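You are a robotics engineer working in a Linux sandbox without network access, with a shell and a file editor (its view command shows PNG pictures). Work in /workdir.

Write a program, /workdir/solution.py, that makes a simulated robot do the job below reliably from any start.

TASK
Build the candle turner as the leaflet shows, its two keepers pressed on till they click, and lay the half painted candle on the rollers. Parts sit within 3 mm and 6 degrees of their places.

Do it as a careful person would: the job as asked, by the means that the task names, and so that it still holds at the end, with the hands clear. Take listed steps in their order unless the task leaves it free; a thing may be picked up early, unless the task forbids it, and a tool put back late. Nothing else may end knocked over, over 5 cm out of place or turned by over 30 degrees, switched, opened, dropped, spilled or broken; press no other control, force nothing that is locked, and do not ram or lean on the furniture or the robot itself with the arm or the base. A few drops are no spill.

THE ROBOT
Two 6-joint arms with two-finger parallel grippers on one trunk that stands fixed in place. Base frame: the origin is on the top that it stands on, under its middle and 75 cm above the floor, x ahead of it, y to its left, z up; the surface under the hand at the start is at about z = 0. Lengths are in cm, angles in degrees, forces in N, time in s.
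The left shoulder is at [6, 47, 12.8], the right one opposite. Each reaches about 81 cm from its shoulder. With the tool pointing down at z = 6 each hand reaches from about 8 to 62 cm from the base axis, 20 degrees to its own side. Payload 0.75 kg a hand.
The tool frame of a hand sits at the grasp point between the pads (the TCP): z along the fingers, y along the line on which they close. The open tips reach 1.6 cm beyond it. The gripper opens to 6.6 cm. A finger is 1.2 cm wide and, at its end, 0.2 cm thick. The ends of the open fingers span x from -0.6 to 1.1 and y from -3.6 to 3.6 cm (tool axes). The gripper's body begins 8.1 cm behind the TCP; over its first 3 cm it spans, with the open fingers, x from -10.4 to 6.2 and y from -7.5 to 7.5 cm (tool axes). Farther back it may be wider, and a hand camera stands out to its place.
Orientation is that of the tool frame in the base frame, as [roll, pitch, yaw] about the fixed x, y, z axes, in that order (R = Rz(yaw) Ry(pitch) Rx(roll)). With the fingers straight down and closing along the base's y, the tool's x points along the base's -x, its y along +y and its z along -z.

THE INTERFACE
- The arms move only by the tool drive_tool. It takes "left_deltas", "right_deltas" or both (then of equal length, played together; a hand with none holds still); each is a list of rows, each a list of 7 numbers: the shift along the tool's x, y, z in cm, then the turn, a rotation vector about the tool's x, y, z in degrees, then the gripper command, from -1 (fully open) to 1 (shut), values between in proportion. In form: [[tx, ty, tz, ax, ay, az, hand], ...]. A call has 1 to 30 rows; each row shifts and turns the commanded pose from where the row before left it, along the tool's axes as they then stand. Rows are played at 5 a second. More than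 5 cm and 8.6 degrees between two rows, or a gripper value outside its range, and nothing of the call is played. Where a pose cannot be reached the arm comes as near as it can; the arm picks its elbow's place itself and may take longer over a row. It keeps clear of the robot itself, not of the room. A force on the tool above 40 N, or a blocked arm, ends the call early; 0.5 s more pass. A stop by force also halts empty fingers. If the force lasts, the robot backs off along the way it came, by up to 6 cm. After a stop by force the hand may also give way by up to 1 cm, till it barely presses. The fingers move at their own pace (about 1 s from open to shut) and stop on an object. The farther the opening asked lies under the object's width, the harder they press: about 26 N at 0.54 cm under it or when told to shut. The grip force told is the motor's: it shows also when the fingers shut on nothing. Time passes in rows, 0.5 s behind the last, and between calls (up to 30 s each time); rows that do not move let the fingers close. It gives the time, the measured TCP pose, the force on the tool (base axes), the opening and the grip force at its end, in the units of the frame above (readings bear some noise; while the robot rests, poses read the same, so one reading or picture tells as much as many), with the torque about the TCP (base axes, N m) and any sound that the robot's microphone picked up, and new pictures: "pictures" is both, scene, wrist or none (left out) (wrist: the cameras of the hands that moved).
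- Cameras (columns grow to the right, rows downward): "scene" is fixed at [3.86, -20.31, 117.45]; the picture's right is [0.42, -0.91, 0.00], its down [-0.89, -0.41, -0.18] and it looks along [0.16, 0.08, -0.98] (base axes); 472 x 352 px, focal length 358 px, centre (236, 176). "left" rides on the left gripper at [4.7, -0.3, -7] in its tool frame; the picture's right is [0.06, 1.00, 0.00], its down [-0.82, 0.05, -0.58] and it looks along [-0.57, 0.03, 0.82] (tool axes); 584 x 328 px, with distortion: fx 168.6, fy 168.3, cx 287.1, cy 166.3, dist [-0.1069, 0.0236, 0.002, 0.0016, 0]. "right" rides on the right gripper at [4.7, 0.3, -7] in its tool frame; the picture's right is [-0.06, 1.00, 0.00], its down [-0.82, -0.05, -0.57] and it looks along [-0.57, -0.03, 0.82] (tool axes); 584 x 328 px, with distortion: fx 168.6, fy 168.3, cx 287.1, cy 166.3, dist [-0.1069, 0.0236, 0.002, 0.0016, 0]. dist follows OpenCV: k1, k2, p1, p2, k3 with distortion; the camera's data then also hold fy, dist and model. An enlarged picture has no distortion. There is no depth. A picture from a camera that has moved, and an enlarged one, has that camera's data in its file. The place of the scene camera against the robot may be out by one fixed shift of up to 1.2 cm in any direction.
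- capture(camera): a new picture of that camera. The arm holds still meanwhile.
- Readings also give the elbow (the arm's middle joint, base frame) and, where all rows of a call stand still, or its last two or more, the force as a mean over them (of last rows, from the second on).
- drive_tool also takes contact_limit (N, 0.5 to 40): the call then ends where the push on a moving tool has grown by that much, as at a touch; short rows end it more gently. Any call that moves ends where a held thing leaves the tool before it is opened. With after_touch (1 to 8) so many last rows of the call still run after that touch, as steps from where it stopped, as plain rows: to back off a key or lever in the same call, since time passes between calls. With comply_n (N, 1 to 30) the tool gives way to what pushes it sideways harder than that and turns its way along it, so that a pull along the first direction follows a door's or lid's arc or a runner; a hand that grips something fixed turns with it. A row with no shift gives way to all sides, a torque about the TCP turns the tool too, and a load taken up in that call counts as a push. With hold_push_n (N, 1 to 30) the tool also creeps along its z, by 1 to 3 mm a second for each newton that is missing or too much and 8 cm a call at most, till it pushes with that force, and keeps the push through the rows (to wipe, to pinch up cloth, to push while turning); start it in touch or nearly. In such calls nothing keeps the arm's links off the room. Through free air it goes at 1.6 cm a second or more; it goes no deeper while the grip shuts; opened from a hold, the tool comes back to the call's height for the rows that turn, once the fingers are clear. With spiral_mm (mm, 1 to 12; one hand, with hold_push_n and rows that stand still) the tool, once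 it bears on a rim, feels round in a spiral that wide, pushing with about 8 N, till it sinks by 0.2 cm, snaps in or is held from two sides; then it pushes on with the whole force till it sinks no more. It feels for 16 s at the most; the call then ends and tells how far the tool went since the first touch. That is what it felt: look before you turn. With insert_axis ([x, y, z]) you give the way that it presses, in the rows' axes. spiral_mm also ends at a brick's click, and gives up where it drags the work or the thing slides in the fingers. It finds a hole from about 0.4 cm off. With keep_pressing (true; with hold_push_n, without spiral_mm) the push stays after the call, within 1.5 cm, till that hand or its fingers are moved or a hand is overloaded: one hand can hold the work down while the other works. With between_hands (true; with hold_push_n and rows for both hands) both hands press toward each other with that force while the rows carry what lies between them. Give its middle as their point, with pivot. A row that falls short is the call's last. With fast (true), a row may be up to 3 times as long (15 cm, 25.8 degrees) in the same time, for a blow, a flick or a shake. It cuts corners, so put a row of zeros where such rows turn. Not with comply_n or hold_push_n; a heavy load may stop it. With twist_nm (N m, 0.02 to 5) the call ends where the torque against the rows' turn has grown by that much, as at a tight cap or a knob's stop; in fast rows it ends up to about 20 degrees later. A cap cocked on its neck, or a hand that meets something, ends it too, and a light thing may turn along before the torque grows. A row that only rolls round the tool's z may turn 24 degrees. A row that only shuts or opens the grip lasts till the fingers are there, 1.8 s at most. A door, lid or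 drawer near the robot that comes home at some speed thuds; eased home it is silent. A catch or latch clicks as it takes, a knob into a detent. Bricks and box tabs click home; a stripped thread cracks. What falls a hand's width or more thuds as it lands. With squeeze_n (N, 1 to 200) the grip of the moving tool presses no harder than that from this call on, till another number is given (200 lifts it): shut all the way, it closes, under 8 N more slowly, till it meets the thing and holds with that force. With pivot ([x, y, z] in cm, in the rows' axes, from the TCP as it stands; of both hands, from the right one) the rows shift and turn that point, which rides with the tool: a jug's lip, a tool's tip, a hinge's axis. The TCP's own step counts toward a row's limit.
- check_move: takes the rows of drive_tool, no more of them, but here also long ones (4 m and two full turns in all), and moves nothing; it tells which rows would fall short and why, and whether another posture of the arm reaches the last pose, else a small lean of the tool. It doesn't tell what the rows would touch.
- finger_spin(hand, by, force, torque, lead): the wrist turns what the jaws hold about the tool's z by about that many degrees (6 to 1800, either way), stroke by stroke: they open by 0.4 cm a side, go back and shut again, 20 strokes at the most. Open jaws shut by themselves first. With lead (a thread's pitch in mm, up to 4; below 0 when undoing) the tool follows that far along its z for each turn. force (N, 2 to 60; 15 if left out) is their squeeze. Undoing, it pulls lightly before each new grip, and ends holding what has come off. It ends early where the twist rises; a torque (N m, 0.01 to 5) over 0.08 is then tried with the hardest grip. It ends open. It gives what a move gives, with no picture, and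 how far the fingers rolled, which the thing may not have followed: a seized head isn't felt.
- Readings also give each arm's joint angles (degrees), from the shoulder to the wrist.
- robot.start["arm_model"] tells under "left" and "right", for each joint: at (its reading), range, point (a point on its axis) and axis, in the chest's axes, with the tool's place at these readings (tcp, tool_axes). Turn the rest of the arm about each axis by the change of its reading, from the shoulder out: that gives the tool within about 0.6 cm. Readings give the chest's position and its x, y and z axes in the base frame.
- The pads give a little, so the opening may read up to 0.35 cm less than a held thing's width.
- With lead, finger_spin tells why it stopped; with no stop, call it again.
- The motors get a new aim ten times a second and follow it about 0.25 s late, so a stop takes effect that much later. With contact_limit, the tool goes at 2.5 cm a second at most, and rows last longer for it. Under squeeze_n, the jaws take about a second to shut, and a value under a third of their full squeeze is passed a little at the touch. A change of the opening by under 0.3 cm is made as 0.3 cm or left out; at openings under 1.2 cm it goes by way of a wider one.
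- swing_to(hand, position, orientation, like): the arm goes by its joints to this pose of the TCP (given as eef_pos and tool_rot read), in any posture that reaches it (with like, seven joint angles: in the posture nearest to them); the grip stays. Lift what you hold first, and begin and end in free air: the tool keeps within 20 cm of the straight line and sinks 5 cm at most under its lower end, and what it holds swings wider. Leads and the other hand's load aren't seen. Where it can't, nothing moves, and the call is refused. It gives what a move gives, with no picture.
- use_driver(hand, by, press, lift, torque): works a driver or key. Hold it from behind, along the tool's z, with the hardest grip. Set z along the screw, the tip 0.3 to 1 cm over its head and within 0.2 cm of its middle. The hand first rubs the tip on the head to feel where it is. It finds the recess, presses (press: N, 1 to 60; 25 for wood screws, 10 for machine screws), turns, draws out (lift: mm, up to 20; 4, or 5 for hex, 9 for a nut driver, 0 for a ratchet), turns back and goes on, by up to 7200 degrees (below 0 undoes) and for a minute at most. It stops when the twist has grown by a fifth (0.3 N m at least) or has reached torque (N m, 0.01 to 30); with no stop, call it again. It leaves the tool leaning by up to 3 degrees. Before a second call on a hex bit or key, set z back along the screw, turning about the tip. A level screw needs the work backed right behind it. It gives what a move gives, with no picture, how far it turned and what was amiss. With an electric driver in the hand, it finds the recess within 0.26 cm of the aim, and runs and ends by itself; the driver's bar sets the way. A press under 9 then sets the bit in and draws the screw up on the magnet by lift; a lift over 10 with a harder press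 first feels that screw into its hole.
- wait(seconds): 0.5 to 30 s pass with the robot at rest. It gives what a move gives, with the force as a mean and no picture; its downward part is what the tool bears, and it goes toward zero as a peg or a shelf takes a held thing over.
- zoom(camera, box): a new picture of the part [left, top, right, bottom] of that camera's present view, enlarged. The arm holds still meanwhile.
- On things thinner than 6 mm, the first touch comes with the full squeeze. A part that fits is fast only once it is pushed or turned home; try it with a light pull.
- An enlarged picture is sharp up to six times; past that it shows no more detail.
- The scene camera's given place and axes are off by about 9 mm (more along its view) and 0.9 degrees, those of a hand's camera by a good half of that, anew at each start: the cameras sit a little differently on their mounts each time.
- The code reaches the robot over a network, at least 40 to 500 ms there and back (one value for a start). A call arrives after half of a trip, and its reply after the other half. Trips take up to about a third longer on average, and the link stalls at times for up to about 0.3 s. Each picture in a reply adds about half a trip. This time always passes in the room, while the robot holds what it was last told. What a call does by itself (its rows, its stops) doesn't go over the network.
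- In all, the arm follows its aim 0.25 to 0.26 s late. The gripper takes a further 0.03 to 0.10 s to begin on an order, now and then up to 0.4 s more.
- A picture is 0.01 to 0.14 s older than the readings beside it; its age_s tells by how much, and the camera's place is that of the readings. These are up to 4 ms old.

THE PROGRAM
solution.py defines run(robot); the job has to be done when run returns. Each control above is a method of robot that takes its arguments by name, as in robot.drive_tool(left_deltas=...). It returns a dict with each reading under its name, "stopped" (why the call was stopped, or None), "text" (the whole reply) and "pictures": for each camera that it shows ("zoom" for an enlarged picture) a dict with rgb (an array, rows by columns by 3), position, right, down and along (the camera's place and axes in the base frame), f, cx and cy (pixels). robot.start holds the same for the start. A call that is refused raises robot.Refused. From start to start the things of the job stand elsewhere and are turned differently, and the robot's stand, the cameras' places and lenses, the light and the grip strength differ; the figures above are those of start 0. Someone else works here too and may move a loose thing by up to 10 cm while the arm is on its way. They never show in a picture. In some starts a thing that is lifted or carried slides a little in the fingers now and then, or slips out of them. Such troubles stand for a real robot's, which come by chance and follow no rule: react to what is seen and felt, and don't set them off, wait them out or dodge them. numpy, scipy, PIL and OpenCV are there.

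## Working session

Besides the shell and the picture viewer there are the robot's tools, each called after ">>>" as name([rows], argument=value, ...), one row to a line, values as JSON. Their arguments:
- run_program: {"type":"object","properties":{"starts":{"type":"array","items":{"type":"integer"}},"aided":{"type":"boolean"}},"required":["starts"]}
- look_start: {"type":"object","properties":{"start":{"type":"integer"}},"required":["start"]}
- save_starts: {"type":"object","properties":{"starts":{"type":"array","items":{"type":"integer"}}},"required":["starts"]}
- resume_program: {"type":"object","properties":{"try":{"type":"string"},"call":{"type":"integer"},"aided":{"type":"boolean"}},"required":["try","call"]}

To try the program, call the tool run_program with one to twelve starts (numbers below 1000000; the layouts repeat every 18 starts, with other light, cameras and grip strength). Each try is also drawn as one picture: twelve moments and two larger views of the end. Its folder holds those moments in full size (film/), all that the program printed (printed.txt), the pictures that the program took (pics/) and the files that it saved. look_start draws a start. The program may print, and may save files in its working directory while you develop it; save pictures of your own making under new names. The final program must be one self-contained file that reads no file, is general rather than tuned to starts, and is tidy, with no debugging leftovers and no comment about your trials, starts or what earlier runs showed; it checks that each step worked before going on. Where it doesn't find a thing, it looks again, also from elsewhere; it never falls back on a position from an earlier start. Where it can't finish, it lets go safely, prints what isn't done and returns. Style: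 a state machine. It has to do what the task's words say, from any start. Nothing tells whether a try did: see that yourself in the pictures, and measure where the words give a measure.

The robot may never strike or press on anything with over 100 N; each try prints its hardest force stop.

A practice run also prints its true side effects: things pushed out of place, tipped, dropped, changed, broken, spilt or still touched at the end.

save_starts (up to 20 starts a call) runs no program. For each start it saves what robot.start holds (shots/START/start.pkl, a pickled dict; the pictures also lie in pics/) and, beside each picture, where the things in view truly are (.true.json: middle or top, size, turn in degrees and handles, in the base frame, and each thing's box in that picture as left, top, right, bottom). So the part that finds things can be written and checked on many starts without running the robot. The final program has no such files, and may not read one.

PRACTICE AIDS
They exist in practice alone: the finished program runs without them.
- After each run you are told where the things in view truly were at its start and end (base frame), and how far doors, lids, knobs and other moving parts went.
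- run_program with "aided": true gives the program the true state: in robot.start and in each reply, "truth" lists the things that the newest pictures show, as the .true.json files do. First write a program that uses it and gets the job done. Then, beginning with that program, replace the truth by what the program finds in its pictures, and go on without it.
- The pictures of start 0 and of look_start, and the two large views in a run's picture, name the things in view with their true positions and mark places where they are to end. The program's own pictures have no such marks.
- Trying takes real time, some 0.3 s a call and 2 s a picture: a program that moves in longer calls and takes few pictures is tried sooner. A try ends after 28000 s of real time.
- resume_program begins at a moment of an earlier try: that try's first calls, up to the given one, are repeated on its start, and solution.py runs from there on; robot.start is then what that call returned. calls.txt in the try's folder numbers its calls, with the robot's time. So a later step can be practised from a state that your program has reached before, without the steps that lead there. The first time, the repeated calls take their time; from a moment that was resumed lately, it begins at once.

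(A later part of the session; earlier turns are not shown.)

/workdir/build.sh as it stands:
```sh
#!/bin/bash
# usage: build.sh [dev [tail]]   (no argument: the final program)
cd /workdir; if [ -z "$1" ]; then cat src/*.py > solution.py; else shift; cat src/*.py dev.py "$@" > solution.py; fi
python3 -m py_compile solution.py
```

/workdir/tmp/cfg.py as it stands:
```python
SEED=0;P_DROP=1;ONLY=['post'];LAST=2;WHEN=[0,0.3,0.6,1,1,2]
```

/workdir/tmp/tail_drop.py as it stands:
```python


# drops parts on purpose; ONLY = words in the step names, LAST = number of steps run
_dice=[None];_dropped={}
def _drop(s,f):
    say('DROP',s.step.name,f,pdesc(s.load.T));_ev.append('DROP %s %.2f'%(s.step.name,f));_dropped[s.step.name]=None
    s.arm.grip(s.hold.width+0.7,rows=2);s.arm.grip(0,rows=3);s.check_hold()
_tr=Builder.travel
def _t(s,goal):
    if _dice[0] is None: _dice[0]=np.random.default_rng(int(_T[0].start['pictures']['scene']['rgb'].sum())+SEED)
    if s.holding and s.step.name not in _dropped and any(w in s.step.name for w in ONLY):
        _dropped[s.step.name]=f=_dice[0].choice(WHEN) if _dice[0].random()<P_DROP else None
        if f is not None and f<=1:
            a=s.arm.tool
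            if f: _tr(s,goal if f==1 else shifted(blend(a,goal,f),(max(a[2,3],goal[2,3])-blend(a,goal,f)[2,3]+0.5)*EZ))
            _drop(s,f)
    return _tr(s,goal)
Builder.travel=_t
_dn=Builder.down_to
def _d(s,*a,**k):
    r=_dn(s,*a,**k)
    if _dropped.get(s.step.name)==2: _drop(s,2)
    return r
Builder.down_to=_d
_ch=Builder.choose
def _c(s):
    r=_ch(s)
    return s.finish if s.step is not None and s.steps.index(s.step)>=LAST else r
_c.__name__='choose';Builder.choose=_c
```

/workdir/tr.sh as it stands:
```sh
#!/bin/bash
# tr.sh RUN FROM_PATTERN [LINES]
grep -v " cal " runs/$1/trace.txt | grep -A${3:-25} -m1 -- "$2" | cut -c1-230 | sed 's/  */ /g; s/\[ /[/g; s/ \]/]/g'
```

>>> run_program(starts=[112,113,114,115,116,117,118,119,120,121], aided=true)

```text
start 112: the program ran to its end; ended at 217 s after 118 calls; force stops 0; side effects: none; picture: runs/026_start112/film.png
truly, at the start (base frame, cm): end post middle [43.0, 1.0, 4.4], turned -90.0 degrees; end post middle [43.0, -34.0, 4.4], turned -90.0 degrees; plain roller middle [34.1, 7.5, 3.0], turned 180.0 degrees; drive roller middle [28.0, 7.1, 3.0], turned 2.0 degrees; hand rest middle [24.0, -19.7, 2.4], turned -135.0 degrees; half painted candle middle [33.9, -41.1, 2.8], turned 0.0 degrees; lacquer pot middle [23.3, -4.3, 2.7], turned -70.0 degrees; axle keeper middle [41.2, 10.7, 1.7], turned 139.0 degrees; axle keeper middle [52.5, -40.6, 1.7], turned 160.0 degrees; turner base middle [38.0, -16.5, 2.6], turned -90.0 degrees; turner kit board middle [38.5, -16.5, 1.5], turned -90.0 degrees; turner leaflet middle [67.0, -16.5, 13.3], turned -90.0 degrees; lantern kit board middle [57.5, -16.5, 66.2], turned -90.0 degrees
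truly, at the end (base frame, cm): end post middle [39.5, -8.1, 5.0], turned 90.0 degrees; end post middle [39.4, -25.1, 5.0], turned -90.0 degrees; plain roller middle [34.1, 7.5, 3.0], turned 180.0 degrees; drive roller middle [27.9, 7.1, 3.0], turned 0.0 degrees; hand rest middle [24.0, -19.7, 2.4], turned -136.0 degrees; half painted candle middle [33.9, -41.1, 2.8], turned 0.0 degrees; lacquer pot middle [23.3, -4.3, 2.7], turned -70.0 degrees; axle keeper middle [41.2, 10.7, 1.7], turned 139.0 degrees; axle keeper middle [52.5, -40.6, 1.7], turned 160.0 degrees; tea towel middle [42.2, 45.0, 0.3], its own corners [[53.6, 61.7, 0.1], [53.1, 61.5, 0.3], [53.2, 60.8, 0.4], [53.2, 60.4, 0.6]], 26% lying open; turner base middle [38.0, -16.6, 2.6], turned -90.0 degrees
Not done: drive roller
Not done: plain roller
Not done: right keeper
Not done: left keeper
Not done: hand rest
Not done: lacquer pot
Not done: candle
retries ['DROP right post 1.00', 'right post:find', 'DROP left post 0.30', 'left post:find']

start 113: the program ran to its end; ended at 167 s after 109 calls; force stops 0; side effects: none; picture: runs/026_start113/film.png
truly, at the start (base frame, cm): end post middle [43.0, 6.0, 4.4], turned -90.0 degrees; end post middle [43.0, -29.0, 4.4], turned -90.0 degrees; plain roller middle [34.0, 12.5, 3.0], turned -180.0 degrees; drive roller middle [28.0, 12.1, 3.0], turned 2.0 degrees; hand rest middle [14.9, -0.1, 1.5], turned 99.0 degrees; half painted candle middle [34.0, -36.1, 2.8], turned 0.0 degrees; lacquer pot middle [17.9, -13.7, 1.8], turned -153.0 degrees; axle keeper middle [50.1, 15.3, 1.7], turned -12.0 degrees; axle keeper middle [39.1, -35.1, 1.7], turned -34.0 degrees; turner base middle [38.0, -11.5, 2.6], turned -90.0 degrees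; turner kit board middle [38.5, -11.5, 1.5], turned -90.0 degrees; turner leaflet middle [66.9, -11.3, 13.3], turned -90.0 degrees
truly, at the end (base frame, cm): end post middle [39.5, -2.9, 5.0], turned 90.0 degrees; end post middle [39.6, -19.9, 5.0], turned -90.0 degrees; plain roller middle [34.0, 12.5, 3.0], turned -180.0 degrees; drive roller middle [27.9, 12.1, 3.0], turned 0.0 degrees; hand rest middle [14.9, -0.1, 1.5], turned 99.0 degrees; half painted candle middle [34.0, -36.1, 2.8], turned 0.0 degrees; lacquer pot middle [17.9, -13.7, 1.8], turned -153.0 degrees; axle keeper middle [50.1, 15.3, 1.7], turned -12.0 degrees; axle keeper middle [39.1, -35.1, 1.7], turned -34.0 degrees; tea towel middle [42.1, 50.0, 0.3], its own corners [[53.6, 66.7, 0.1], [53.1, 66.5, 0.3], [53.2, 65.9, 0.4], [53.2, 65.4, 0.6]], 26% lying open
Not done: drive roller
Not done: plain roller
Not done: right keeper
Not done: left keeper
Not done: hand rest
Not done: lacquer pot
Not done: candle
retries ['DROP right post 2.00', 'right post:bring', 'DROP left post 2.00']

start 114: the program ran to its end; ended at 334 s after 182 calls; force stops 0; side effects: none; picture: runs/026_start114/film.png
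truly, at the start (base frame, cm): end post middle [38.0, 1.0, 4.4], turned -90.0 degrees; end post middle [38.0, -34.0, 4.4], turned -90.0 degrees; plain roller middle [29.0, 7.5, 3.0], turned -180.0 degrees; drive roller middle [22.9, 7.1, 3.0], turned 0.0 degrees; hand rest middle [11.4, -12.8, 2.0], turned -137.0 degrees; half painted candle middle [29.0, -41.1, 2.8], turned 0.0 degrees; lacquer pot middle [13.0, -34.7, 1.5], turned 104.0 degrees; axle keeper middle [32.7, 14.1, 1.7], turned -178.0 degrees; axle keeper middle [40.2, -44.1, 1.7], turned 125.0 degrees; turner base middle [33.0, -16.5, 2.6], turned -90.0 degrees; turner kit board middle [33.5, -16.5, 1.5], turned -90.0 degrees; turner leaflet middle [62.0, -16.5, 13.3], turned -90.0 degrees
truly, at the end (base frame, cm): end post middle [34.5, -8.1, 5.0], turned 90.0 degrees; end post middle [34.5, -25.1, 5.0], turned 90.0 degrees; plain roller middle [29.1, 7.5, 3.0], turned -180.0 degrees; drive roller middle [22.9, 7.1, 3.0], turned 0.0 degrees; hand rest middle [11.4, -12.8, 2.0], turned -137.0 degrees; half painted candle middle [29.0, -41.1, 2.8], turned 0.0 degrees; lacquer pot middle [13.0, -34.7, 1.5], turned 104.0 degrees; axle keeper middle [32.7, 14.1, 1.7], turned -178.0 degrees; axle keeper middle [40.2, -44.1, 1.7], turned 125.0 degrees; tea towel middle [37.2, 45.0, 0.3], its own corners [[48.6, 61.7, 0.1], [48.1, 61.5, 0.3], [48.2, 60.9, 0.4], [48.2, 60.4, 0.6]], 26% lying open; turner base middle [33.0, -16.6, 2.6], turned -90.0 degrees; turner kit board middle [33.5, -16.5, 1.5], turned -90.0 degrees
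Not done: drive roller
Not done: plain roller
Not done: right keeper
Not done: left keeper
Not done: hand rest
Not done: lacquer pot
Not done: candle
retries ['DROP right post 0.30', 'right post:find', 'right post:find', 'right post:find', 'right post:find', 'right post:bring', 'DROP left post 0.00', 'left post:find', 'left post:find']

start 115: the program ran to its end; ended at 209 s after 115 calls; force stops 0; side effects: none; picture: runs/026_start115/film.png
truly, at the start (base frame, cm): end post middle [43.0, 6.0, 4.4], turned -90.0 degrees; end post middle [43.0, -29.0, 4.4], turned -90.0 degrees; plain roller middle [34.0, 12.5, 3.0], turned -180.0 degrees; drive roller middle [28.0, 12.1, 3.0], turned 2.0 degrees; hand rest middle [13.9, -12.9, 1.5], turned 107.0 degrees; half painted candle middle [34.0, -36.1, 2.8], turned 0.0 degrees; lacquer pot middle [22.4, -31.1, 2.7], turned -66.0 degrees; axle keeper middle [49.3, 20.3, 1.7], turned -123.0 degrees; axle keeper middle [51.2, -34.8, 1.7], turned -63.0 degrees; turner base middle [38.0, -11.5, 2.6], turned -90.0 degrees; turner kit board middle [38.5, -11.5, 1.5], turned -90.0 degrees; turner leaflet middle [67.0, -11.5, 13.3], turned -90.0 degrees
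truly, at the end (base frame, cm): end post middle [39.6, -2.9, 5.0], turned 90.0 degrees; end post middle [39.6, -19.9, 5.0], turned -90.0 degrees; plain roller middle [34.0, 12.5, 3.0], turned -180.0 degrees; drive roller middle [27.9, 12.1, 3.0], turned 0.0 degrees; hand rest middle [13.9, -12.9, 1.5], turned 107.0 degrees; half painted candle middle [34.0, -36.1, 2.8], turned 0.0 degrees; lacquer pot middle [22.4, -31.1, 2.7], turned -66.0 degrees; axle keeper middle [49.3, 20.3, 1.7], turned -123.0 degrees; axle keeper middle [51.2, -34.8, 1.7], turned -63.0 degrees; tea towel middle [42.1, 50.0, 0.3], its own corners [[53.6, 66.7, 0.1], [53.1, 66.5, 0.3], [53.2, 65.9, 0.4], [53.2, 65.4, 0.6]], 26% lying open
Not done: drive roller
Not done: plain roller
Not done: right keeper
Not done: left keeper
Not done: hand rest
Not done: lacquer pot
Not done: candle
retries ['DROP right post 0.60', 'right post:find', 'DROP left post 1.00', 'left post:bring']

start 116: the program ran to its end; ended at 242 s after 139 calls; force stops 0; side effects: none; picture: runs/026_start116/film.png
truly, at the start (base frame, cm): end post middle [43.0, 6.0, 4.4], turned -90.0 degrees; end post middle [43.0, -29.0, 4.4], turned -90.0 degrees; plain roller middle [34.1, 12.5, 3.0], turned 180.0 degrees; drive roller middle [28.0, 12.1, 3.0], turned 2.0 degrees; hand rest middle [17.1, 0.0, 2.0], turned -147.0 degrees; half painted candle middle [33.9, -36.1, 2.8], turned 0.0 degrees; lacquer pot middle [17.1, -22.8, 1.8], turned 11.0 degrees; axle keeper middle [52.3, 11.2, 1.7], turned 90.0 degrees; axle keeper middle [42.5, -39.2, 1.7], turned 14.0 degrees; turner base middle [38.0, -11.5, 2.6], turned -90.0 degrees; turner kit board middle [38.5, -11.5, 1.5], turned -90.0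 degrees; turner leaflet middle [67.0, -11.0, 13.3], turned -90.0 degrees
truly, at the end (base frame, cm): end post middle [39.5, -3.0, 5.0], turned 90.0 degrees; end post middle [39.5, -20.0, 5.0], turned 90.0 degrees; plain roller middle [34.1, 12.5, 3.0], turned 180.0 degrees; drive roller middle [28.0, 12.1, 3.0], turned -1.0 degrees; hand rest middle [17.1, 0.0, 2.0], turned -147.0 degrees; half painted candle middle [33.9, -36.1, 2.8], turned 0.0 degrees; lacquer pot middle [17.1, -22.8, 1.8], turned 11.0 degrees; axle keeper middle [52.3, 11.2, 1.7], turned 90.0 degrees; axle keeper middle [42.5, -39.2, 1.7], turned 14.0 degrees; tea towel middle [42.2, 50.0, 0.3], its own corners [[53.6, 66.7, 0.1], [53.1, 66.5, 0.3], [53.2, 65.8, 0.4], [53.2, 65.4, 0.6]], 26% lying open
Not done: drive roller
Not done: plain roller
Not done: right keeper
Not done: left keeper
Not done: hand rest
Not done: lacquer pot
Not done: candle
retries ['DROP right post 0.60', 'right post:find', 'right post:bring', 'DROP left post 0.60', 'left post:find']

start 117: the program ran to its end; ended at 255 s after 125 calls; force stops 0; side effects: none; picture: runs/026_start117/film.png
truly, at the start (base frame, cm): end post middle [43.0, 6.0, 4.4], turned -90.0 degrees; end post middle [43.0, -29.0, 4.4], turned -90.0 degrees; plain roller middle [34.0, 12.5, 3.0], turned -180.0 degrees; drive roller middle [28.0, 12.1, 3.0], turned 2.0 degrees; hand rest middle [15.0, -14.3, 1.5], turned -106.0 degrees; half painted candle middle [34.0, -36.1, 2.8], turned 0.0 degrees; lacquer pot middle [22.1, -26.9, 2.7], turned 142.0 degrees; axle keeper middle [40.0, 15.8, 1.7], turned 50.0 degrees; axle keeper middle [41.8, -34.2, 1.7], turned 47.0 degrees; turner base middle [38.0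, -11.5, 2.6], turned -90.0 degrees; turner kit board middle [38.5, -11.5, 1.5], turned -90.0 degrees; turner leaflet middle [67.0, -11.5, 13.3], turned -90.0 degrees
truly, at the end (base frame, cm): end post middle [39.5, -3.0, 5.0], turned 90.0 degrees; end post middle [39.6, -20.0, 5.0], turned 90.0 degrees; plain roller middle [34.0, 12.5, 3.0], turned -180.0 degrees; drive roller middle [27.9, 12.1, 3.0], turned 0.0 degrees; hand rest middle [15.0, -14.3, 1.5], turned -106.0 degrees; half painted candle middle [34.0, -36.1, 2.8], turned 0.0 degrees; lacquer pot middle [22.1, -26.9, 2.7], turned 142.0 degrees; axle keeper middle [40.0, 15.8, 1.7], turned 50.0 degrees; axle keeper middle [41.8, -34.2, 1.7], turned 47.0 degrees; tea towel middle [42.1, 50.0, 0.3], its own corners [[53.6, 66.7, 0.1], [53.1, 66.5, 0.3], [53.2, 65.9, 0.4], [53.2, 65.4, 0.6]], 26% lying open
Not done: drive roller
Not done: plain roller
Not done: right keeper
Not done: left keeper
Not done: hand rest
Not done: lacquer pot
Not done: candle
retries ['DROP right post 0.60', 'right post:find', 'DROP left post 1.00']

start 118: the program ran to its end; ended at 208 s after 122 calls; force stops 0; side effects: none; picture: runs/026_start118/film.png
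truly, at the start (base frame, cm): end post middle [43.0, 6.0, 4.4], turned -90.0 degrees; end post middle [43.0, -29.0, 4.4], turned -90.0 degrees; plain roller middle [34.1, 12.5, 3.0], turned 180.0 degrees; drive roller middle [28.0, 12.1, 3.0], turned 2.0 degrees; hand rest middle [17.5, 4.2, 2.1], turned -20.0 degrees; half painted candle middle [33.9, -36.1, 2.8], turned 0.0 degrees; lacquer pot middle [23.9, -19.7, 2.7], turned -84.0 degrees; axle keeper middle [40.5, 22.7, 1.7], turned -96.0 degrees; axle keeper middle [40.7, -40.8, 1.7], turned -17.0 degrees; turner base middle [38.0, -11.5, 2.6], turned -90.0 degrees; turner kit board middle [38.5, -11.5, 1.5], turned -90.0 degrees; turner leaflet middle [67.0, -11.5, 13.3], turned -90.0 degrees
truly, at the end (base frame, cm): end post middle [39.5, -2.9, 5.0], turned 90.0 degrees; end post middle [39.4, -20.0, 5.0], turned -90.0 degrees; plain roller middle [34.1, 12.5, 3.0], turned 180.0 degrees; drive roller middle [27.9, 12.1, 3.0], turned 0.0 degrees; hand rest middle [17.5, 4.2, 2.1], turned -20.0 degrees; half painted candle middle [33.9, -36.1, 2.8], turned 0.0 degrees; lacquer pot middle [23.9, -19.7, 2.7], turned -84.0 degrees; axle keeper middle [40.5, 22.7, 1.7], turned -95.0 degrees; axle keeper middle [40.7, -40.8, 1.7], turned -17.0 degrees; tea towel middle [42.2, 50.0, 0.3], its own corners [[53.6, 66.7, 0.1], [53.1, 66.5, 0.3], [53.2, 65.8, 0.4], [53.2, 65.4, 0.6]], 26% lying open
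Not done: drive roller
Not done: plain roller
Not done: right keeper
Not done: left keeper
Not done: hand rest
Not done: lacquer pot
Not done: candle
retries ['DROP right post 1.00', 'right post:find', 'DROP left post 1.00', 'left post:bring']

start 119: the program ran to its end; ended at 289 s after 144 calls; force stops 0; side effects: none; picture: runs/026_start119/film.png
truly, at the start (base frame, cm): end post middle [43.0, 6.0, 4.4], turned -90.0 degrees; end post middle [43.0, -29.0, 4.4], turned -90.0 degrees; plain roller middle [34.1, 12.5, 3.0], turned 180.0 degrees; drive roller middle [28.0, 12.1, 3.0], turned 2.0 degrees; hand rest middle [21.7, -8.9, 2.4], turned -100.0 degrees; half painted candle middle [33.9, -36.1, 2.8], turned 0.0 degrees; lacquer pot middle [33.5, -26.2, 2.7], turned 90.0 degrees; axle keeper middle [39.3, 13.0, 1.7], turned 18.0 degrees; axle keeper middle [48.8, -40.2, 1.7], turned 28.0 degrees; turner base middle [38.0, -11.5, 2.6], turned -90.0 degrees; turner kit board middle [38.5, -11.5, 1.5], turned -90.0 degrees; turner leaflet middle [67.0, -11.5, 13.3], turned -90.0 degrees
truly, at the end (base frame, cm): end post middle [39.4, -3.0, 5.0], turned 90.0 degrees; end post middle [39.5, -20.0, 5.0], turned -90.0 degrees; plain roller middle [34.1, 12.5, 3.0], turned 180.0 degrees; drive roller middle [27.9, 12.1, 3.0], turned 0.0 degrees; hand rest middle [21.7, -8.9, 2.4], turned -100.0 degrees; half painted candle middle [33.9, -36.1, 2.8], turned 0.0 degrees; lacquer pot middle [33.5, -26.2, 2.7], turned 90.0 degrees; axle keeper middle [39.3, 13.0, 1.7], turned 18.0 degrees; axle keeper middle [48.8, -40.2, 1.7], turned 28.0 degrees; tea towel middle [42.2, 50.0, 0.3], its own corners [[53.6, 66.7, 0.1],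 [53.1, 66.5, 0.3], [53.2, 65.8, 0.4], [53.2, 65.4, 0.6]], 26% lying open
Not done: drive roller
Not done: plain roller
Not done: right keeper
Not done: left keeper
Not done: hand rest
Not done: lacquer pot
Not done: candle
retries ['DROP right post 0.00', 'DROP left post 0.30', 'left post:find', 'left post:find', 'left post:find', 'left post:find']

start 120: the program ran to its end; ended at 238 s after 150 calls; force stops 0; side effects: none; picture: runs/026_start120/film.png
truly, at the start (base frame, cm): end post middle [43.0, 6.0, 4.4], turned -90.0 degrees; end post middle [43.0, -29.0, 4.4], turned -90.0 degrees; plain roller middle [34.1, 12.5, 3.0], turned 180.0 degrees; drive roller middle [28.0, 12.1, 3.0], turned 2.0 degrees; hand rest middle [17.2, -10.6, 1.5], turned -84.0 degrees; half painted candle middle [33.9, -36.1, 2.8], turned 0.0 degrees; lacquer pot middle [17.5, -36.7, 1.5], turned -95.0 degrees; axle keeper middle [49.4, 16.2, 1.7], turned -136.0 degrees; axle keeper middle [50.3, -39.9, 1.7], turned 159.0 degrees; turner base middle [38.0, -11.5, 2.6], turned -90.0 degrees; turner kit board middle [38.5, -11.5, 1.5], turned -90.0 degrees; turner leaflet middle [67.0, -11.5, 13.3], turned -90.0 degrees
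truly, at the end (base frame, cm): end post middle [39.5, -3.1, 5.0], turned 90.0 degrees; end post middle [39.4, -20.1, 5.0], turned 90.0 degrees; plain roller middle [34.1, 12.5, 3.0], turned -180.0 degrees; drive roller middle [27.9, 12.1, 3.0], turned 0.0 degrees; hand rest middle [17.2, -10.6, 1.5], turned -84.0 degrees; half painted candle middle [33.9, -36.1, 2.8], turned 0.0 degrees; lacquer pot middle [17.5, -36.7, 1.5], turned -95.0 degrees; axle keeper middle [49.4, 16.2, 1.7], turned -136.0 degrees; axle keeper middle [50.3, -39.9, 1.7], turned 159.0 degrees; tea towel middle [42.2, 50.0, 0.3], its own corners [[53.6, 66.7, 0.1], [53.1, 66.5, 0.3], [53.2, 65.8, 0.4], [53.2, 65.4, 0.6]], 26% lying open
Not done: drive roller
Not done: plain roller
Not done: right keeper
Not done: left keeper
Not done: hand rest
Not done: lacquer pot
Not done: candle
retries ['DROP right post 0.30', 'right post:find', 'DROP left post 1.00']

start 121: the program ran to its end; ended at 175 s after 112 calls; force stops 0; side effects: none; picture: runs/026_start121/film.png
truly, at the start (base frame, cm): end post middle [43.0, 1.0, 4.4], turned -90.0 degrees; end post middle [43.0, -34.0, 4.4], turned -90.0 degrees; plain roller middle [34.0, 7.5, 3.0], turned -180.0 degrees; drive roller middle [28.0, 7.1, 3.0], turned 2.0 degrees; hand rest middle [15.7, -0.6, 1.5], turned 50.0 degrees; half painted candle middle [34.0, -41.1, 2.8], turned 0.0 degrees; lacquer pot middle [30.0, -40.6, 2.7], turned 178.0 degrees; axle keeper middle [44.1, 18.0, 1.7], turned -176.0 degrees; axle keeper middle [47.5, -42.7, 1.7], turned -103.0 degrees; tea towel middle [42.2, 45.0, 0.3], its own corners [[53.6, 61.7, 0.1], [53.1, 61.5, 0.3], [53.2, 60.9, 0.4], [53.2, 60.4, 0.6]],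 26% lying open; turner base middle [38.0, -16.5, 2.6], turned -90.0 degrees; turner kit board middle [38.5, -16.5, 1.5], turned -90.0 degrees; turner leaflet middle [67.0, -16.5, 13.3], turned -90.0 degrees
truly, at the end (base frame, cm): end post middle [39.5, -8.0, 5.0], turned 90.0 degrees; end post middle [39.5, -25.0, 5.0], turned -90.0 degrees; plain roller middle [34.0, 7.5, 3.0], turned -180.0 degrees; drive roller middle [27.9, 7.1, 3.0], turned 0.0 degrees; hand rest middle [15.7, -0.6, 1.5], turned 50.0 degrees; half painted candle middle [34.0, -41.1, 2.8], turned 0.0 degrees; lacquer pot middle [30.0, -40.6, 2.7], turned 178.0 degrees; axle keeper middle [44.1, 18.0, 1.7], turned -176.0 degrees; axle keeper middle [47.5, -42.7, 1.7], turned -103.0 degrees; tea towel middle [42.2, 45.0, 0.3], its own corners [[53.6, 61.7, 0.1], [53.1, 61.5, 0.3], [53.2, 60.9, 0.4], [53.2, 60.4, 0.6]], 26% lying open; turner base middle [38.0, -16.6, 2.6], turned -90.0 degrees
Not done: drive roller
Not done: plain roller
Not done: right keeper
Not done: left keeper
Not done: hand rest
Not done: lacquer pot
Not done: candle
retries ['DROP right post 0.60', 'right post:find', 'DROP left post 0.00', 'left post:find']
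```

```bash
cd /workdir; ./tr.sh 026_start114 "DROP right" 95 | grep -E "DROP|search|plan|refine|grip |load|!|== (grasp|find|insert)" | cut -c1-150 | head -50; echo; ./tr.sh 026_start119 "DROP left" 110 | grep -E "DROP|search|plan|refine|grip |!|== (grasp|find|insert)" | cut -c1-150 | head -40; grep -h -A6 "== recover" runs/026*/trace.txt | grep search | sed 's/.*tilt/tilt/' | sort | uniq -c
```

```text
 30 43 DROP right post 0.3 [3.75 -16.64 5.39] r[0. -0. -0.]
 31 45 grip w2.10 0.0
 32 46 grip w0.00 20.1
 33 48 grip w6.60 0.1
 34 50 == find right post 
 35 50 search end post 1.32 [3.65 -17.35 2.74] r[102. 1. 1.] ERR [-0. -0.12 -0.06] z[0. 0.] tilt 101
 35 50 plan right [3.65 -17.35 2.74] r[102. 1. 1.] tilt 45 w5.6 open 6.6 [11. -34. 0.9] r[0. 0. 180.]
 37 63 refine 0.80 [0.04 0.02 -0.01] [-0.5 0.1 -0.6] [3.73 -17.32 2.71] r[101. 0. 0.] ERR [0.04 -0.11 -0.07] z[0. -0.] tilt 101
 39 65 refine 0.33 [-0.02 0.08 0.01] [-0.4 -0.4 0.1] [3.7 -17.24 2.69] r[101. -0. 0.] ERR [0.02 -0.03 -0.06] z[0. -0.] tilt 101
 41 69 grip w6.60 0.0
 41 69 == find right post 
 42 69 search end post 0.90 [0.72 -20.58 0.77] r[66. 54. 79.] ERR [0.38 -0.16 -0.57] z[-1.1 -0.2] tilt 101
 42 69 == find right post 
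 43 69 search end post 0.50 [2.61 -25.17 3.7] r[-68. -70. -68.] ERR [-1.21 -1.13 1.6] z[0.1 3.1] tilt 101
 43 69 plan right [2.61 -25.17 3.7] r[-68. -70. -68.] tilt 45 w1.4 open 3.2 [11. -34. 0.9] r[0. 0. -60.]
 47 96 refine 0.15 [-0.17 0.64 0.] [0. -0. 0.9] [2.5 -24.53 3.7] r[-67. -71. -67.] ERR [-1.38 -0.49 1.6] z[0.1 3.1] tilt 101
 48 98 grip w6.60 0.1
 48 98 == find right post 
 49 98 search end post 0.87 [3.75 -17.27 2.6] r[100. -1. -0.] ERR [0.02 -0.07 -0.08] z[0.1 -0.1] tilt 101
 49 98 plan right [3.75 -17.27 2.6] r[100. -1. -0.] tilt 45 w5.6 open 6.6 [11. -34. 0.9] r[0. 0. 150.]
 51 106 refine 0.66 [0. 0.01 0.01] [2.2 0.3 0.4] [3.73 -17.28 2.74] r[102. -0. -0.] ERR [0.02 -0.06 -0.06] z[0. 0.] tilt 101
 53 108 refine 0.66 [-0.01 0.01 0.] [-0. -0.1 0.] [3.72 -17.27 2.74] r[102. -0. -0.] ERR [0.01 -0.05 -0.06] z[0. 0.] tilt 101
 54 110 == grasp right post 
 55 112 grip w5.50 26.0
 60 124 load 0.78 [0.03 0. -0.04] [0.1 -1.1 -0.1] vs target [-0.19 0.11 2.33] [1. -0.6 0.1] ERR [0.08 -0.05 0.08] z[0.1 0.] tilt 1
 63 129 grip w6.40 0.1
 65 133 plan right [11.09 -34. 0.9] r[0. -0. 150.] tilt 0 w1.4 open 3.2 seat
 67 138 refine 0.85 [-0.09 0.03 0.] [-0.1 -0.2 0.1] [11.02 -33.98 0.9] r[-0. 0. 150.] ERR [0. 0.03 -0.05] z[-0. 0.] tilt 0
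 69 141 refine 0.75 [0.02 -0.03 0.01] [-0. -0. -0.1] [11.04 -34.01 0.91] r[-0. 0. 150.] ERR [0.02 0. -0.04] z[-0. 0.] tilt 0
 70 142 == grasp right post 
 71 144 grip w1.30 26.3
 75 150 load 0.65 [-0.01 0. -0.05] [-0. -0.2 -0.1] vs target [-0.07 -5.54 3.23] [-0.1 0.2 0.1] ERR [0.03 -0.04 0.09] z[0. 0.] tilt 0
 77 153 load 0.61 [0. -0. 0.] [-0. -0. 0.] vs target [0.03 0.11 2.21] [-0. -0.3 -0.] ERR [0.01 -0.08 0.04] z[-0. 0.] tilt 0
 82 159 == insert right post 
 84 160 load 0.50 [0. 0.01 -0.] [0. -0. -0.] vs target [0.19 0.09 1.17] [0.1 -0.4 0.1] ERR [-0.03 -0.02 0.02] z[0.1 -0.] tilt 1
 88 165 load 0.67 [0. -0. 0.01] [0.1 -1. -0.] vs target [0.06 -5.44 3.52] [-0. -1.4 0.2] ERR [-0.04 -0.04 -0.03] z[0.1 -0.] tilt 1
 90 168 load 0.59 [0. -0. 0.] [-0. -0. -0.] vs target [-0.05 -0.03 2.02] [-0.1 0.5 -0.2] ERR [-0.02 -0.03 -0.03] z[-0. 0.] tilt 1
 93 172 == insert right post tries 1

 55 94 DROP left post 0.3 [7.16 12.31 4.28] r[0. -0. 36.]
 56 96 grip w2.14 0.1
 57 98 grip w0.00 24.2
 58 100 grip w6.55 0.0
 59 102 == find left post 
 60 102 search end post 1.89 [13.38 17.91 4.35] r[36. -91. 32.] ERR [-0.65 -0.61 0.3] z[0. 0.6] tilt 90
 60 102 plan right [13.38 17.91 4.35] r[36. -91. 32.] tilt 45 w1.4 open 3.2 [11. -7. 0.9] r[-0. -0. -90.]
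 63 114 refine 0.80 [-0. 0.03 -0.29] [-4.3 3.9 -0.] [13.39 17.95 3.71] r[33. -86. 33.] ERR [-0.66 -0.58 0.] z[-0. 0.] tilt 90
 65 117 refine 0.45 [0.17 0.11 0.01] [-0.1 0.4 -0.4] [13.57 18.04 3.69] r[33. -85. 33.] ERR [-0.49 -0.48 0.01] z[-0. 0.] tilt 90
 67 121 grip w6.55 0.1
 67 121 == find left post 
 68 121 search end post 1.40 [12.51 17.16 3.71] r[33. -85. 33.] ERR [-1.54 -1.37 0.05] z[-0. 0.1] tilt 90
 68 121 plan right [12.51 17.16 3.71] r[33. -85. 33.] tilt 38 w1.4 open 3.2 [11. -7. 0.9] r[-0. -0. -90.]
 70 126 refine 0.45 [0.1 -0.04 -0.05] [-0.1 -0.9 1.3] [12.55 17.18 3.7] r[34. -85. 34.] ERR [-1.44 -1.42 -0.] z[-0. 0.] tilt 90
 72 129 refine 0.37 [0.63 0.66 -0.38] [1.9 -1.5 -0.7] [13.2 17.8 3.46] r[35. -87. 33.] ERR [-0.81 -0.76 -0.38] z[-0.5 -0.2] tilt 90
 73 131 == grasp left post 
 74 133 grip w1.34 33.3
 82 151 grip w3.05 0.0
 84 156 plan right [11.15 -6.81 0.9] r[-0. -0. -91.] tilt 8 w1.4 open 3.2 seat
 88 166 refine 0.02 [-0.02 -0.07 -0.] [-0. -0. 0.2] [11.13 -6.88 0.9] r[-0. -0. -90.] ERR [-4.57 -0.08 2.75] z[-0. 5.5] tilt 90
 89 168 grip w6.60 0.0
 89 168 == find left post 
 90 168 search end post 1.00 [19.14 -6.72 1.42] r[73. -69. -71.] ERR [-0.01 0.1 -0.29] z[-0.5 -0.] tilt 90
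 90 168 == find left post 
 91 168 search end post 0.89 [19.08 -6.81 1.59] r[69. -69. -69.] ERR [-0.07 -0.01 -0.] z[-0. -0.] tilt 90
 91 168 plan right [19.08 -6.81 1.59] r[69. -69. -69.] tilt 0 w5.6 open 6.6 [11. -0.55 1.6] r[90. 0. 0.]
 93 190 refine 0.65 [-0.02 0.04 0.] [-0. -0.2 -0.5] [19.06 -6.8 1.6] r[69. -70. -69.] ERR [-0.09 0.02 -0.] z[-0. 0.] tilt 90
 95 193 refine 0.60 [0.02 0. -0.01] [-0.1 0.2 0.1] [19.08 -6.79 1.59] r[69. -69. -69.] ERR [-0.07 0.03 -0.01] z[-0. -0.] tilt 90
 96 195 == grasp left post 
 97 197 grip w5.47 32.8
104 211 grip w6.38 0.0
106 214 plan right [11.02 -0.61 1.6] r[90. 0. 0.] tilt 45 w5.6 open 6.6 [11. -1. 0.9] r[0. 0. 60.]
108 218 refine 0.80 [-0.09 -0.09 -0.] [-0.2 0. -0.] [10.93 -0.7 1.58] r[90. 0. 0.] ERR [0.04 -0.15 -0.] z[-0. 0.] tilt 90
110 220 refine 0.50 [0.01 0.06 0.] [0.4 -0.1 0.2] [10.93 -0.64 1.61] r[90. 0. 0.] ERR [0.05 -0.09 -0.] z[-0. 0.] tilt 90
111 222 == grasp left post 
112 224 grip w5.47 32.4
119 240 grip w6.38 0.2
121 244 plan right [11.03 -1.01 0.9] r[0. 0. 60.] tilt 8 w1.4 open 3.2 seat
123 250 refine 0.85 [-0.03 -0.07 0.] [-0. -0.2 -0.1] [11.01 -1.08 0.9] r[-0. -0. 60.] ERR [-0.01 0.02 -0.05] z[-0. 0.] tilt 0
125 252 refine 0.81 [0.01 -0.01 -0.01] [0.1 0.2 0.] [11. -1.08 0.9] r[0. -0. 60.] ERR [0. 0.01 -0.05] z[-0. -0.] tilt 0
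      4 tilt 0
      1 tilt 101
      1 tilt 60
      1 tilt 63
      1 tilt 66
      1 tilt 67
      2 tilt 69
      2 tilt 90
```

```bash
cd /workdir && sed -i 's/s.arm.grip(s.hold.width+0.7,rows=2);s.arm.grip(0,rows=3)/s.arm.grip(s.hold.width+1.2,rows=4);s.arm.grip(0,rows=3)/' tmp/tail_drop.py && cat > tmp/cfg.py <<'EOF'
SEED=0;P_DROP=1;ONLY=['keeper'];LAST=6;WHEN=[0.3,0.5,0.7,0.85,1,1]
EOF
./build.sh dev tmp/tail_drop.py tmp/cfg.py && cp -r src tmp/src_v4
```

```text
(no output)
```

>>> run_program(starts=[122,123,124,125,126,127,128,129], aided=true)

```text
start 122: the program ran to its end; ended at 379 s after 264 calls; force stops 0; side effects: none; picture: runs/027_start122/film.png
truly, at the start (base frame, cm): end post middle [38.0, 6.0, 4.4], turned -90.0 degrees; end post middle [38.0, -29.0, 4.4], turned -90.0 degrees; plain roller middle [29.1, 12.5, 3.0], turned 180.0 degrees; drive roller middle [23.0, 12.1, 3.0], turned 2.0 degrees; hand rest middle [18.3, -17.2, 2.4], turned -8.0 degrees; half painted candle middle [28.9, -36.1, 2.8], turned 0.0 degrees; lacquer pot middle [19.4, -28.2, 2.7], turned -72.0 degrees; axle keeper middle [40.3, 17.2, 1.7], turned -26.0 degrees; axle keeper middle [34.0, -44.6, 1.7], turned 177.0 degrees; tea towel middle [37.2, 50.0, 0.3], its own corners [[48.6, 66.7, 0.1], [48.1, 66.5, 0.3], [48.2, 65.8, 0.4], [48.2, 65.4, 0.6]], 26% lying open; turner base middle [33.0, -11.5, 2.6], turned -90.0 degrees; turner kit board middle [33.5, -11.5, 1.5], turned -90.0 degrees; lantern kit board middle [52.5, -11.5, 66.2], turned -90.0 degrees; turner leaflet middle [62.0, -11.5, 13.3], turned -90.0 degrees
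truly, at the end (base frame, cm): end post middle [34.5, -3.0, 5.0], turned -90.0 degrees; end post middle [34.5, -20.0, 5.0], turned -90.0 degrees; plain roller middle [35.6, -11.4, 6.6], turned 180.0 degrees; drive roller middle [33.4, -12.3, 6.6], turned 0.0 degrees; hand rest middle [18.3, -17.2, 2.4], turned -8.0 degrees; half painted candle middle [28.9, -36.1, 2.8], turned 0.0 degrees; lacquer pot middle [19.4, -28.2, 2.7], turned -73.0 degrees; axle keeper middle [34.5, -3.0, 8.5], turned 90.0 degrees; axle keeper middle [34.5, -20.0, 8.5], turned 90.0 degrees; tea towel middle [37.2, 50.0, 0.3], its own corners [[48.6, 66.7, 0.1], [48.1, 66.5, 0.3], [48.2, 65.8, 0.4], [48.2, 65.4, 0.6]], 26% lying open
Not done: hand rest
Not done: lacquer pot
Not done: candle
retries ['DROP right keeper 0.30', 'right keeper:find', 'DROP left keeper 1.00', 'left keeper:find']

start 123: the program ran to its end; ended at 334 s after 191 calls; force stops 0; side effects: none; picture: runs/027_start123/film.png
truly, at the start (base frame, cm): end post middle [43.0, 6.0, 4.4], turned -90.0 degrees; end post middle [43.0, -29.0, 4.4], turned -90.0 degrees; plain roller middle [34.0, 12.5, 3.0], turned -180.0 degrees; drive roller middle [28.0, 12.1, 3.0], turned 180.0 degrees; hand rest middle [19.9, -11.9, 2.2], turned -132.0 degrees; half painted candle middle [34.0, -36.1, 2.8], turned 0.0 degrees; lacquer pot middle [10.7, -19.5, 1.8], turned 88.0 degrees; axle keeper middle [42.4, 18.4, 1.7], turned 41.0 degrees; axle keeper middle [51.0, -35.0, 1.7], turned 130.0 degrees; turner base middle [38.0, -11.5, 2.6], turned -90.0 degrees; turner kit board middle [38.5, -11.5, 1.5], turned -90.0 degrees; turner leaflet middle [67.0, -11.5, 13.3], turned -90.0 degrees
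truly, at the end (base frame, cm): end post middle [39.5, -3.0, 5.0], turned 90.0 degrees; end post middle [39.5, -20.0, 5.0], turned -90.0 degrees; plain roller middle [40.6, -11.6, 6.6], turned 180.0 degrees; drive roller middle [38.4, -12.3, 6.6], turned 180.0 degrees; hand rest middle [19.9, -11.9, 2.2], turned -132.0 degrees; half painted candle middle [34.0, -36.1, 2.8], turned 0.0 degrees; lacquer pot middle [10.7, -19.5, 1.8], turned 88.0 degrees; axle keeper middle [42.4, 18.4, 1.7], turned 41.0 degrees; axle keeper middle [46.0, -39.5, 1.7], turned 89.0 degrees; tea towel middle [42.1, 50.0, 0.3], its own corners [[53.6, 66.7, 0.1], [53.1, 66.5, 0.3], [53.2, 65.9, 0.4], [53.2, 65.4, 0.6]], 26% lying open
Not done: right keeper
Not done: left keeper
Not done: hand rest
Not done: lacquer pot
Not done: candle
retries ['DROP right keeper 0.70', 'right keeper:find', 'right keeper:prepare', 'right keeper:prepare', 'right keeper:prepare', 'right keeper:prepare', 'right keeper:prepare', 'right keeper:prepare', 'right keeper:prepare', 'right keeper:prepare', 'right keeper:prepare', 'right keeper:prepare', 'right keeper:prepare', 'right keeper:prepare', 'right keeper:prepare', 'right keeper:prepare']

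start 124: the program ran to its end; ended at 357 s after 230 calls; force stops 0; side effects: none; picture: runs/027_start124/film.png
truly, at the start (base frame, cm): end post middle [43.0, 6.0, 4.4], turned -90.0 degrees; end post middle [43.0, -29.0, 4.4], turned -90.0 degrees; plain roller middle [34.0, 12.5, 3.0], turned -180.0 degrees; drive roller middle [28.0, 12.1, 3.0], turned 2.0 degrees; hand rest middle [21.8, -10.1, 2.4], turned 177.0 degrees; half painted candle middle [34.0, -36.1, 2.8], turned 0.0 degrees; lacquer pot middle [24.1, -41.2, 2.7], turned 141.0 degrees; axle keeper middle [40.2, 17.8, 1.7], turned 150.0 degrees; axle keeper middle [41.6, -45.5, 1.7], turned 1.0 degrees; turner base middle [38.0, -11.5, 2.6], turned -90.0 degrees; turner kit board middle [38.5, -11.5, 1.5], turned -90.0 degrees; turner leaflet middle [67.0, -11.5, 13.3], turned -90.0 degrees
truly, at the end (base frame, cm): end post middle [39.5, -3.0, 5.0], turned 90.0 degrees; end post middle [39.5, -20.0, 5.0], turned -90.0 degrees; plain roller middle [40.6, -11.7, 6.6], turned 180.0 degrees; drive roller middle [38.4, -12.4, 6.6], turned 0.0 degrees; hand rest middle [21.8, -10.1, 2.4], turned 177.0 degrees; half painted candle middle [34.0, -36.1, 2.8], turned 0.0 degrees; lacquer pot middle [24.1, -41.2, 2.7], turned 141.0 degrees; axle keeper middle [39.5, -3.0, 8.5], turned 90.0 degrees; axle keeper middle [39.5, -20.0, 8.5], turned -90.0 degrees; tea towel middle [42.1, 50.0, 0.3], its own corners [[53.6, 66.7, 0.1], [53.1, 66.5, 0.3], [53.2, 65.9, 0.4], [53.2, 65.4, 0.6]], 26% lying open
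Not done: hand rest
Not done: lacquer pot
Not done: candle
retries ['DROP right keeper 0.85', 'right keeper:find', 'right keeper:find', 'right keeper:bring', 'DROP left keeper 1.00', 'left keeper:find']

start 125: the program ran to its end; ended at 447 s after 270 calls; force stops 0; side effects: none; picture: runs/027_start125/film.png
truly, at the start (base frame, cm): end post middle [38.0, 1.0, 4.4], turned -90.0 degrees; end post middle [38.0, -34.0, 4.4], turned -90.0 degrees; plain roller middle [29.0, 7.5, 3.0], turned -180.0 degrees; drive roller middle [23.0, 7.1, 3.0], turned 2.0 degrees; hand rest middle [13.2, -9.5, 2.0], turned -59.0 degrees; half painted candle middle [29.0, -41.1, 2.8], turned 0.0 degrees; lacquer pot middle [17.6, -32.1, 2.7], turned 88.0 degrees; axle keeper middle [36.4, 15.2, 1.7], turned 169.0 degrees; axle keeper middle [47.4, -42.6, 1.7], turned 135.0 degrees; tea towel middle [37.2, 45.0, 0.3], its own corners [[48.6, 61.7, 0.1], [48.1, 61.5, 0.3], [48.2, 60.9, 0.4], [48.2, 60.4, 0.6]], 26% lying open; turner base middle [33.0, -16.5, 2.6], turned -90.0 degrees; turner kit board middle [33.5, -16.5, 1.5], turned -90.0 degrees
truly, at the end (base frame, cm): end post middle [34.4, -8.0, 5.0], turned 90.0 degrees; end post middle [34.4, -25.0, 5.0], turned -90.0 degrees; plain roller middle [35.6, -16.4, 6.6], turned 180.0 degrees; drive roller middle [33.3, -17.3, 6.6], turned 0.0 degrees; hand rest middle [13.2, -9.5, 2.0], turned -59.0 degrees; half painted candle middle [29.0, -41.1, 2.8], turned 0.0 degrees; lacquer pot middle [17.6, -32.1, 2.7], turned 88.0 degrees; axle keeper middle [34.4, -8.0, 8.5], turned -90.0 degrees; axle keeper middle [34.4, -25.0, 8.5], turned 90.0 degrees; tea towel middle [37.2, 45.0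, 0.3], its own corners [[48.6, 61.7, 0.1], [48.1, 61.5, 0.3], [48.2, 60.9, 0.4], [48.2, 60.4, 0.6]], 26% lying open; turner base middle [33.0, -16.5, 2.6], turned -90.0 degrees; turner kit board middle [33.5, -16.5, 1.5], turned -90.0 degrees
Not done: hand rest
Not done: lacquer pot
Not done: candle
retries ['DROP right keeper 1.00', 'right keeper:find', 'right keeper:find', 'DROP left keeper 0.30', 'left keeper:find', 'left keeper:bring', 'left keeper:bring']

start 126: the program ran to its end; ended at 402 s after 255 calls; force stops 0; side effects: none; picture: runs/027_start126/film.png
truly, at the start (base frame, cm): end post middle [38.0, 1.0, 4.4], turned -90.0 degrees; end post middle [38.0, -34.0, 4.4], turned -90.0 degrees; plain roller middle [29.0, 7.5, 3.0], turned -180.0 degrees; drive roller middle [23.0, 7.1, 3.0], turned 2.0 degrees; hand rest middle [12.1, -28.9, 1.5], turned -79.0 degrees; half painted candle middle [29.0, -41.1, 2.8], turned 0.0 degrees; lacquer pot middle [11.4, -6.9, 1.8], turned -60.0 degrees; axle keeper middle [32.5, 8.0, 1.7], turned -8.0 degrees; axle keeper middle [46.0, -47.0, 1.7], turned -15.0 degrees; tea towel middle [37.2, 45.0, 0.3], its own corners [[48.6, 61.7, 0.1], [48.1, 61.5, 0.3], [48.2, 60.9, 0.4], [48.2, 60.4, 0.6]], 26% lying open; turner base middle [33.0, -16.5, 2.6], turned -90.0 degrees; turner kit board middle [33.5, -16.5, 1.5], turned -90.0 degrees; lantern kit board middle [52.5, -16.5, 66.2], turned -90.0 degrees
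truly, at the end (base frame, cm): end post middle [34.2, -10.6, 5.0], turned -90.0 degrees; end post middle [34.3, -27.6, 5.0], turned -90.0 degrees; plain roller middle [35.4, -19.1, 6.6], turned -180.0 degrees; drive roller middle [33.2, -19.9, 6.6], turned 0.0 degrees; hand rest middle [12.1, -28.9, 1.5], turned -79.0 degrees; half painted candle middle [28.9, -43.5, 2.8], turned 0.0 degrees; lacquer pot middle [11.4, -6.9, 1.8], turned -60.0 degrees; axle keeper middle [34.2, -10.6, 8.5], turned 90.0 degrees; axle keeper middle [34.3, -27.6, 8.5], turned -90.0 degrees; tea towel middle [37.2, 45.0, 0.3], its own corners [[48.6, 61.7, 0.1], [48.1, 61.5, 0.3], [48.2, 60.9, 0.4], [48.2, 60.4, 0.6]], 26% lying open; turner base middle [32.8, -19.1, 2.6], turned -90.0 degrees; turner kit board middle [33.4, -19.0, 1.5], turned -90.0 degrees
The kit's board could not be found.
Not done: hand rest
Not done: lacquer pot
Not done: candle
retries ['left post:bring', 'left post:survey', 'left post:survey', 'DROP right keeper 0.30', 'right keeper:find', 'DROP left keeper 0.30', 'left keeper:find', 'left keeper:find']

start 127: the program ran to its end; ended at 324 s after 204 calls; force stops 0; side effects: none; picture: runs/027_start127/film.png
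truly, at the start (base frame, cm): end post middle [43.0, 6.0, 4.4], turned -90.0 degrees; end post middle [43.0, -29.0, 4.4], turned -90.0 degrees; plain roller middle [34.1, 12.5, 3.0], turned 180.0 degrees; drive roller middle [28.0, 12.1, 3.0], turned 2.0 degrees; hand rest middle [23.7, -17.4, 2.4], turned 14.0 degrees; half painted candle middle [33.9, -36.1, 2.8], turned 0.0 degrees; lacquer pot middle [17.6, -26.6, 1.5], turned -89.0 degrees; axle keeper middle [45.5, 16.5, 1.7], turned 151.0 degrees; axle keeper middle [48.8, -40.7, 1.7], turned 102.0 degrees; turner base middle [38.0, -11.5, 2.6], turned -90.0 degrees; turner kit board middle [38.5, -11.5, 1.5], turned -90.0 degrees; turner leaflet middle [67.0, -11.5, 13.3], turned -90.0 degrees
truly, at the end (base frame, cm): end post middle [39.5, -3.0, 5.0], turned 90.0 degrees; end post middle [39.5, -20.0, 5.0], turned -90.0 degrees; plain roller middle [40.6, -11.6, 6.6], turned 180.0 degrees; drive roller middle [38.4, -12.5, 6.6], turned 0.0 degrees; hand rest middle [23.7, -17.4, 2.4], turned 14.0 degrees; half painted candle middle [33.9, -36.1, 2.8], turned 0.0 degrees; lacquer pot middle [17.6, -26.6, 1.5], turned -89.0 degrees; axle keeper middle [39.5, -3.0, 8.5], turned 90.0 degrees; axle keeper middle [39.5, -20.0, 8.5], turned 90.0 degrees; tea towel middle [42.2, 50.0, 0.3], its own corners [[53.6, 66.7, 0.1], [53.1, 66.5, 0.3], [53.2, 65.8, 0.4], [53.2, 65.4, 0.6]], 26% lying open
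Not done: hand rest
Not done: lacquer pot
Not done: candle
retries ['DROP right keeper 0.85', 'right keeper:find', 'DROP left keeper 0.85', 'left keeper:find']

start 128: the program ran to its end; ended at 590 s after 326 calls; force stops 0; side effects: none; picture: runs/027_start128/film.png
truly, at the start (base frame, cm): end post middle [43.0, 6.0, 4.4], turned -90.0 degrees; end post middle [43.0, -29.0, 4.4], turned -90.0 degrees; plain roller middle [34.1, 12.5, 3.0], turned 180.0 degrees; drive roller middle [28.0, 12.1, 3.0], turned 2.0 degrees; hand rest middle [11.3, -2.5, 1.5], turned 123.0 degrees; half painted candle middle [33.9, -36.1, 2.8], turned 0.0 degrees; lacquer pot middle [26.0, -2.9, 2.7], turned -64.0 degrees; axle keeper middle [45.9, 19.6, 1.7], turned 121.0 degrees; axle keeper middle [41.4, -41.4, 1.7], turned 93.0 degrees; turner base middle [38.0, -11.5, 2.6], turned -90.0 degrees; turner kit board middle [38.5, -11.5, 1.5], turned -90.0 degrees; turner leaflet middle [67.0, -11.5, 13.3], turned -90.0 degrees
truly, at the end (base frame, cm): end post middle [39.5, -2.9, 5.0], turned 90.0 degrees; end post middle [39.5, -20.0, 5.0], turned -90.0 degrees; plain roller middle [40.6, -11.6, 6.6], turned 0.0 degrees; drive roller middle [38.4, -12.4, 6.6], turned 1.0 degrees; hand rest middle [11.3, -2.5, 1.5], turned 123.0 degrees; half painted candle middle [34.0, -36.1, 2.8], turned 0.0 degrees; lacquer pot middle [26.0, -2.9, 2.7], turned -64.0 degrees; axle keeper middle [45.9, 19.6, 1.7], turned 121.0 degrees; axle keeper middle [45.9, -39.5, 1.7], turned 91.0 degrees; tea towel middle [42.2, 50.0, 0.3], its own corners [[53.6, 66.7, 0.1], [53.1, 66.5, 0.3], [53.2, 65.8, 0.4], [53.2, 65.4, 0.6]], 26% lying open
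Not done: right keeper
Not done: left keeper
Not done: hand rest
Not done: lacquer pot
Not done: candle
retries ['DROP right keeper 1.00', 'right keeper:find', 'right keeper:prepare', 'right keeper:prepare', 'right keeper:prepare', 'right keeper:prepare', 'right keeper:bring', 'right keeper:bring', 'right keeper:bring', 'right keeper:put_back', 'right keeper:bring', 'right keeper:bring', 'right keeper:bring', 'right keeper:put_back']

start 129: the program ran to its end; ended at 712 s after 364 calls; force stops 0; side effects: none; picture: runs/027_start129/film.png
truly, at the start (base frame, cm): end post middle [43.0, 6.0, 4.4], turned -90.0 degrees; end post middle [43.0, -29.0, 4.4], turned -90.0 degrees; plain roller middle [34.1, 12.5, 3.0], turned 180.0 degrees; drive roller middle [27.9, 12.1, 3.0], turned 0.0 degrees; hand rest middle [19.6, -12.2, 2.2], turned 49.0 degrees; half painted candle middle [33.9, -36.1, 2.8], turned 0.0 degrees; lacquer pot middle [15.8, -29.0, 1.8], turned 124.0 degrees; axle keeper middle [39.5, 14.9, 1.7], turned 95.0 degrees; axle keeper middle [48.3, -40.9, 1.7], turned 49.0 degrees; turner base middle [38.0, -11.5, 2.6], turned -90.0 degrees; turner kit board middle [38.5, -11.5, 1.5], turned -90.0 degrees; turner leaflet middle [67.0, -11.5, 13.3], turned -90.0 degrees
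truly, at the end (base frame, cm): end post middle [39.6, -3.0, 5.0], turned 90.0 degrees; end post middle [39.6, -19.9, 5.0], turned -90.0 degrees; plain roller middle [40.7, -11.4, 6.6], turned 0.0 degrees; drive roller middle [38.5, -12.3, 6.6], turned 0.0 degrees; hand rest middle [19.6, -12.2, 2.2], turned 50.0 degrees; half painted candle middle [34.0, -36.1, 2.8], turned 0.0 degrees; lacquer pot middle [15.8, -29.0, 1.8], turned 124.0 degrees; axle keeper middle [39.5, 14.9, 1.7], turned 95.0 degrees; axle keeper middle [45.9, -39.4, 1.7], turned 91.0 degrees; tea towel middle [42.2, 50.0, 0.3], its own corners [[53.6, 66.7, 0.1], [53.1, 66.5, 0.3], [53.2, 65.8, 0.4], [53.2, 65.4, 0.6]], 26% lying open
Not done: right keeper
Not done: left keeper
Not done: hand rest
Not done: lacquer pot
Not done: candle
retries ['right post:bring', 'DROP right keeper 0.50', 'right keeper:find', 'right keeper:bring', 'right keeper:bring', 'right keeper:bring', 'right keeper:put_back', 'right keeper:bring', 'right keeper:bring', 'right keeper:bring', 'right keeper:put_back', 'right keeper:bring', 'right keeper:bring', 'right keeper:bring', 'right keeper:put_back']
```

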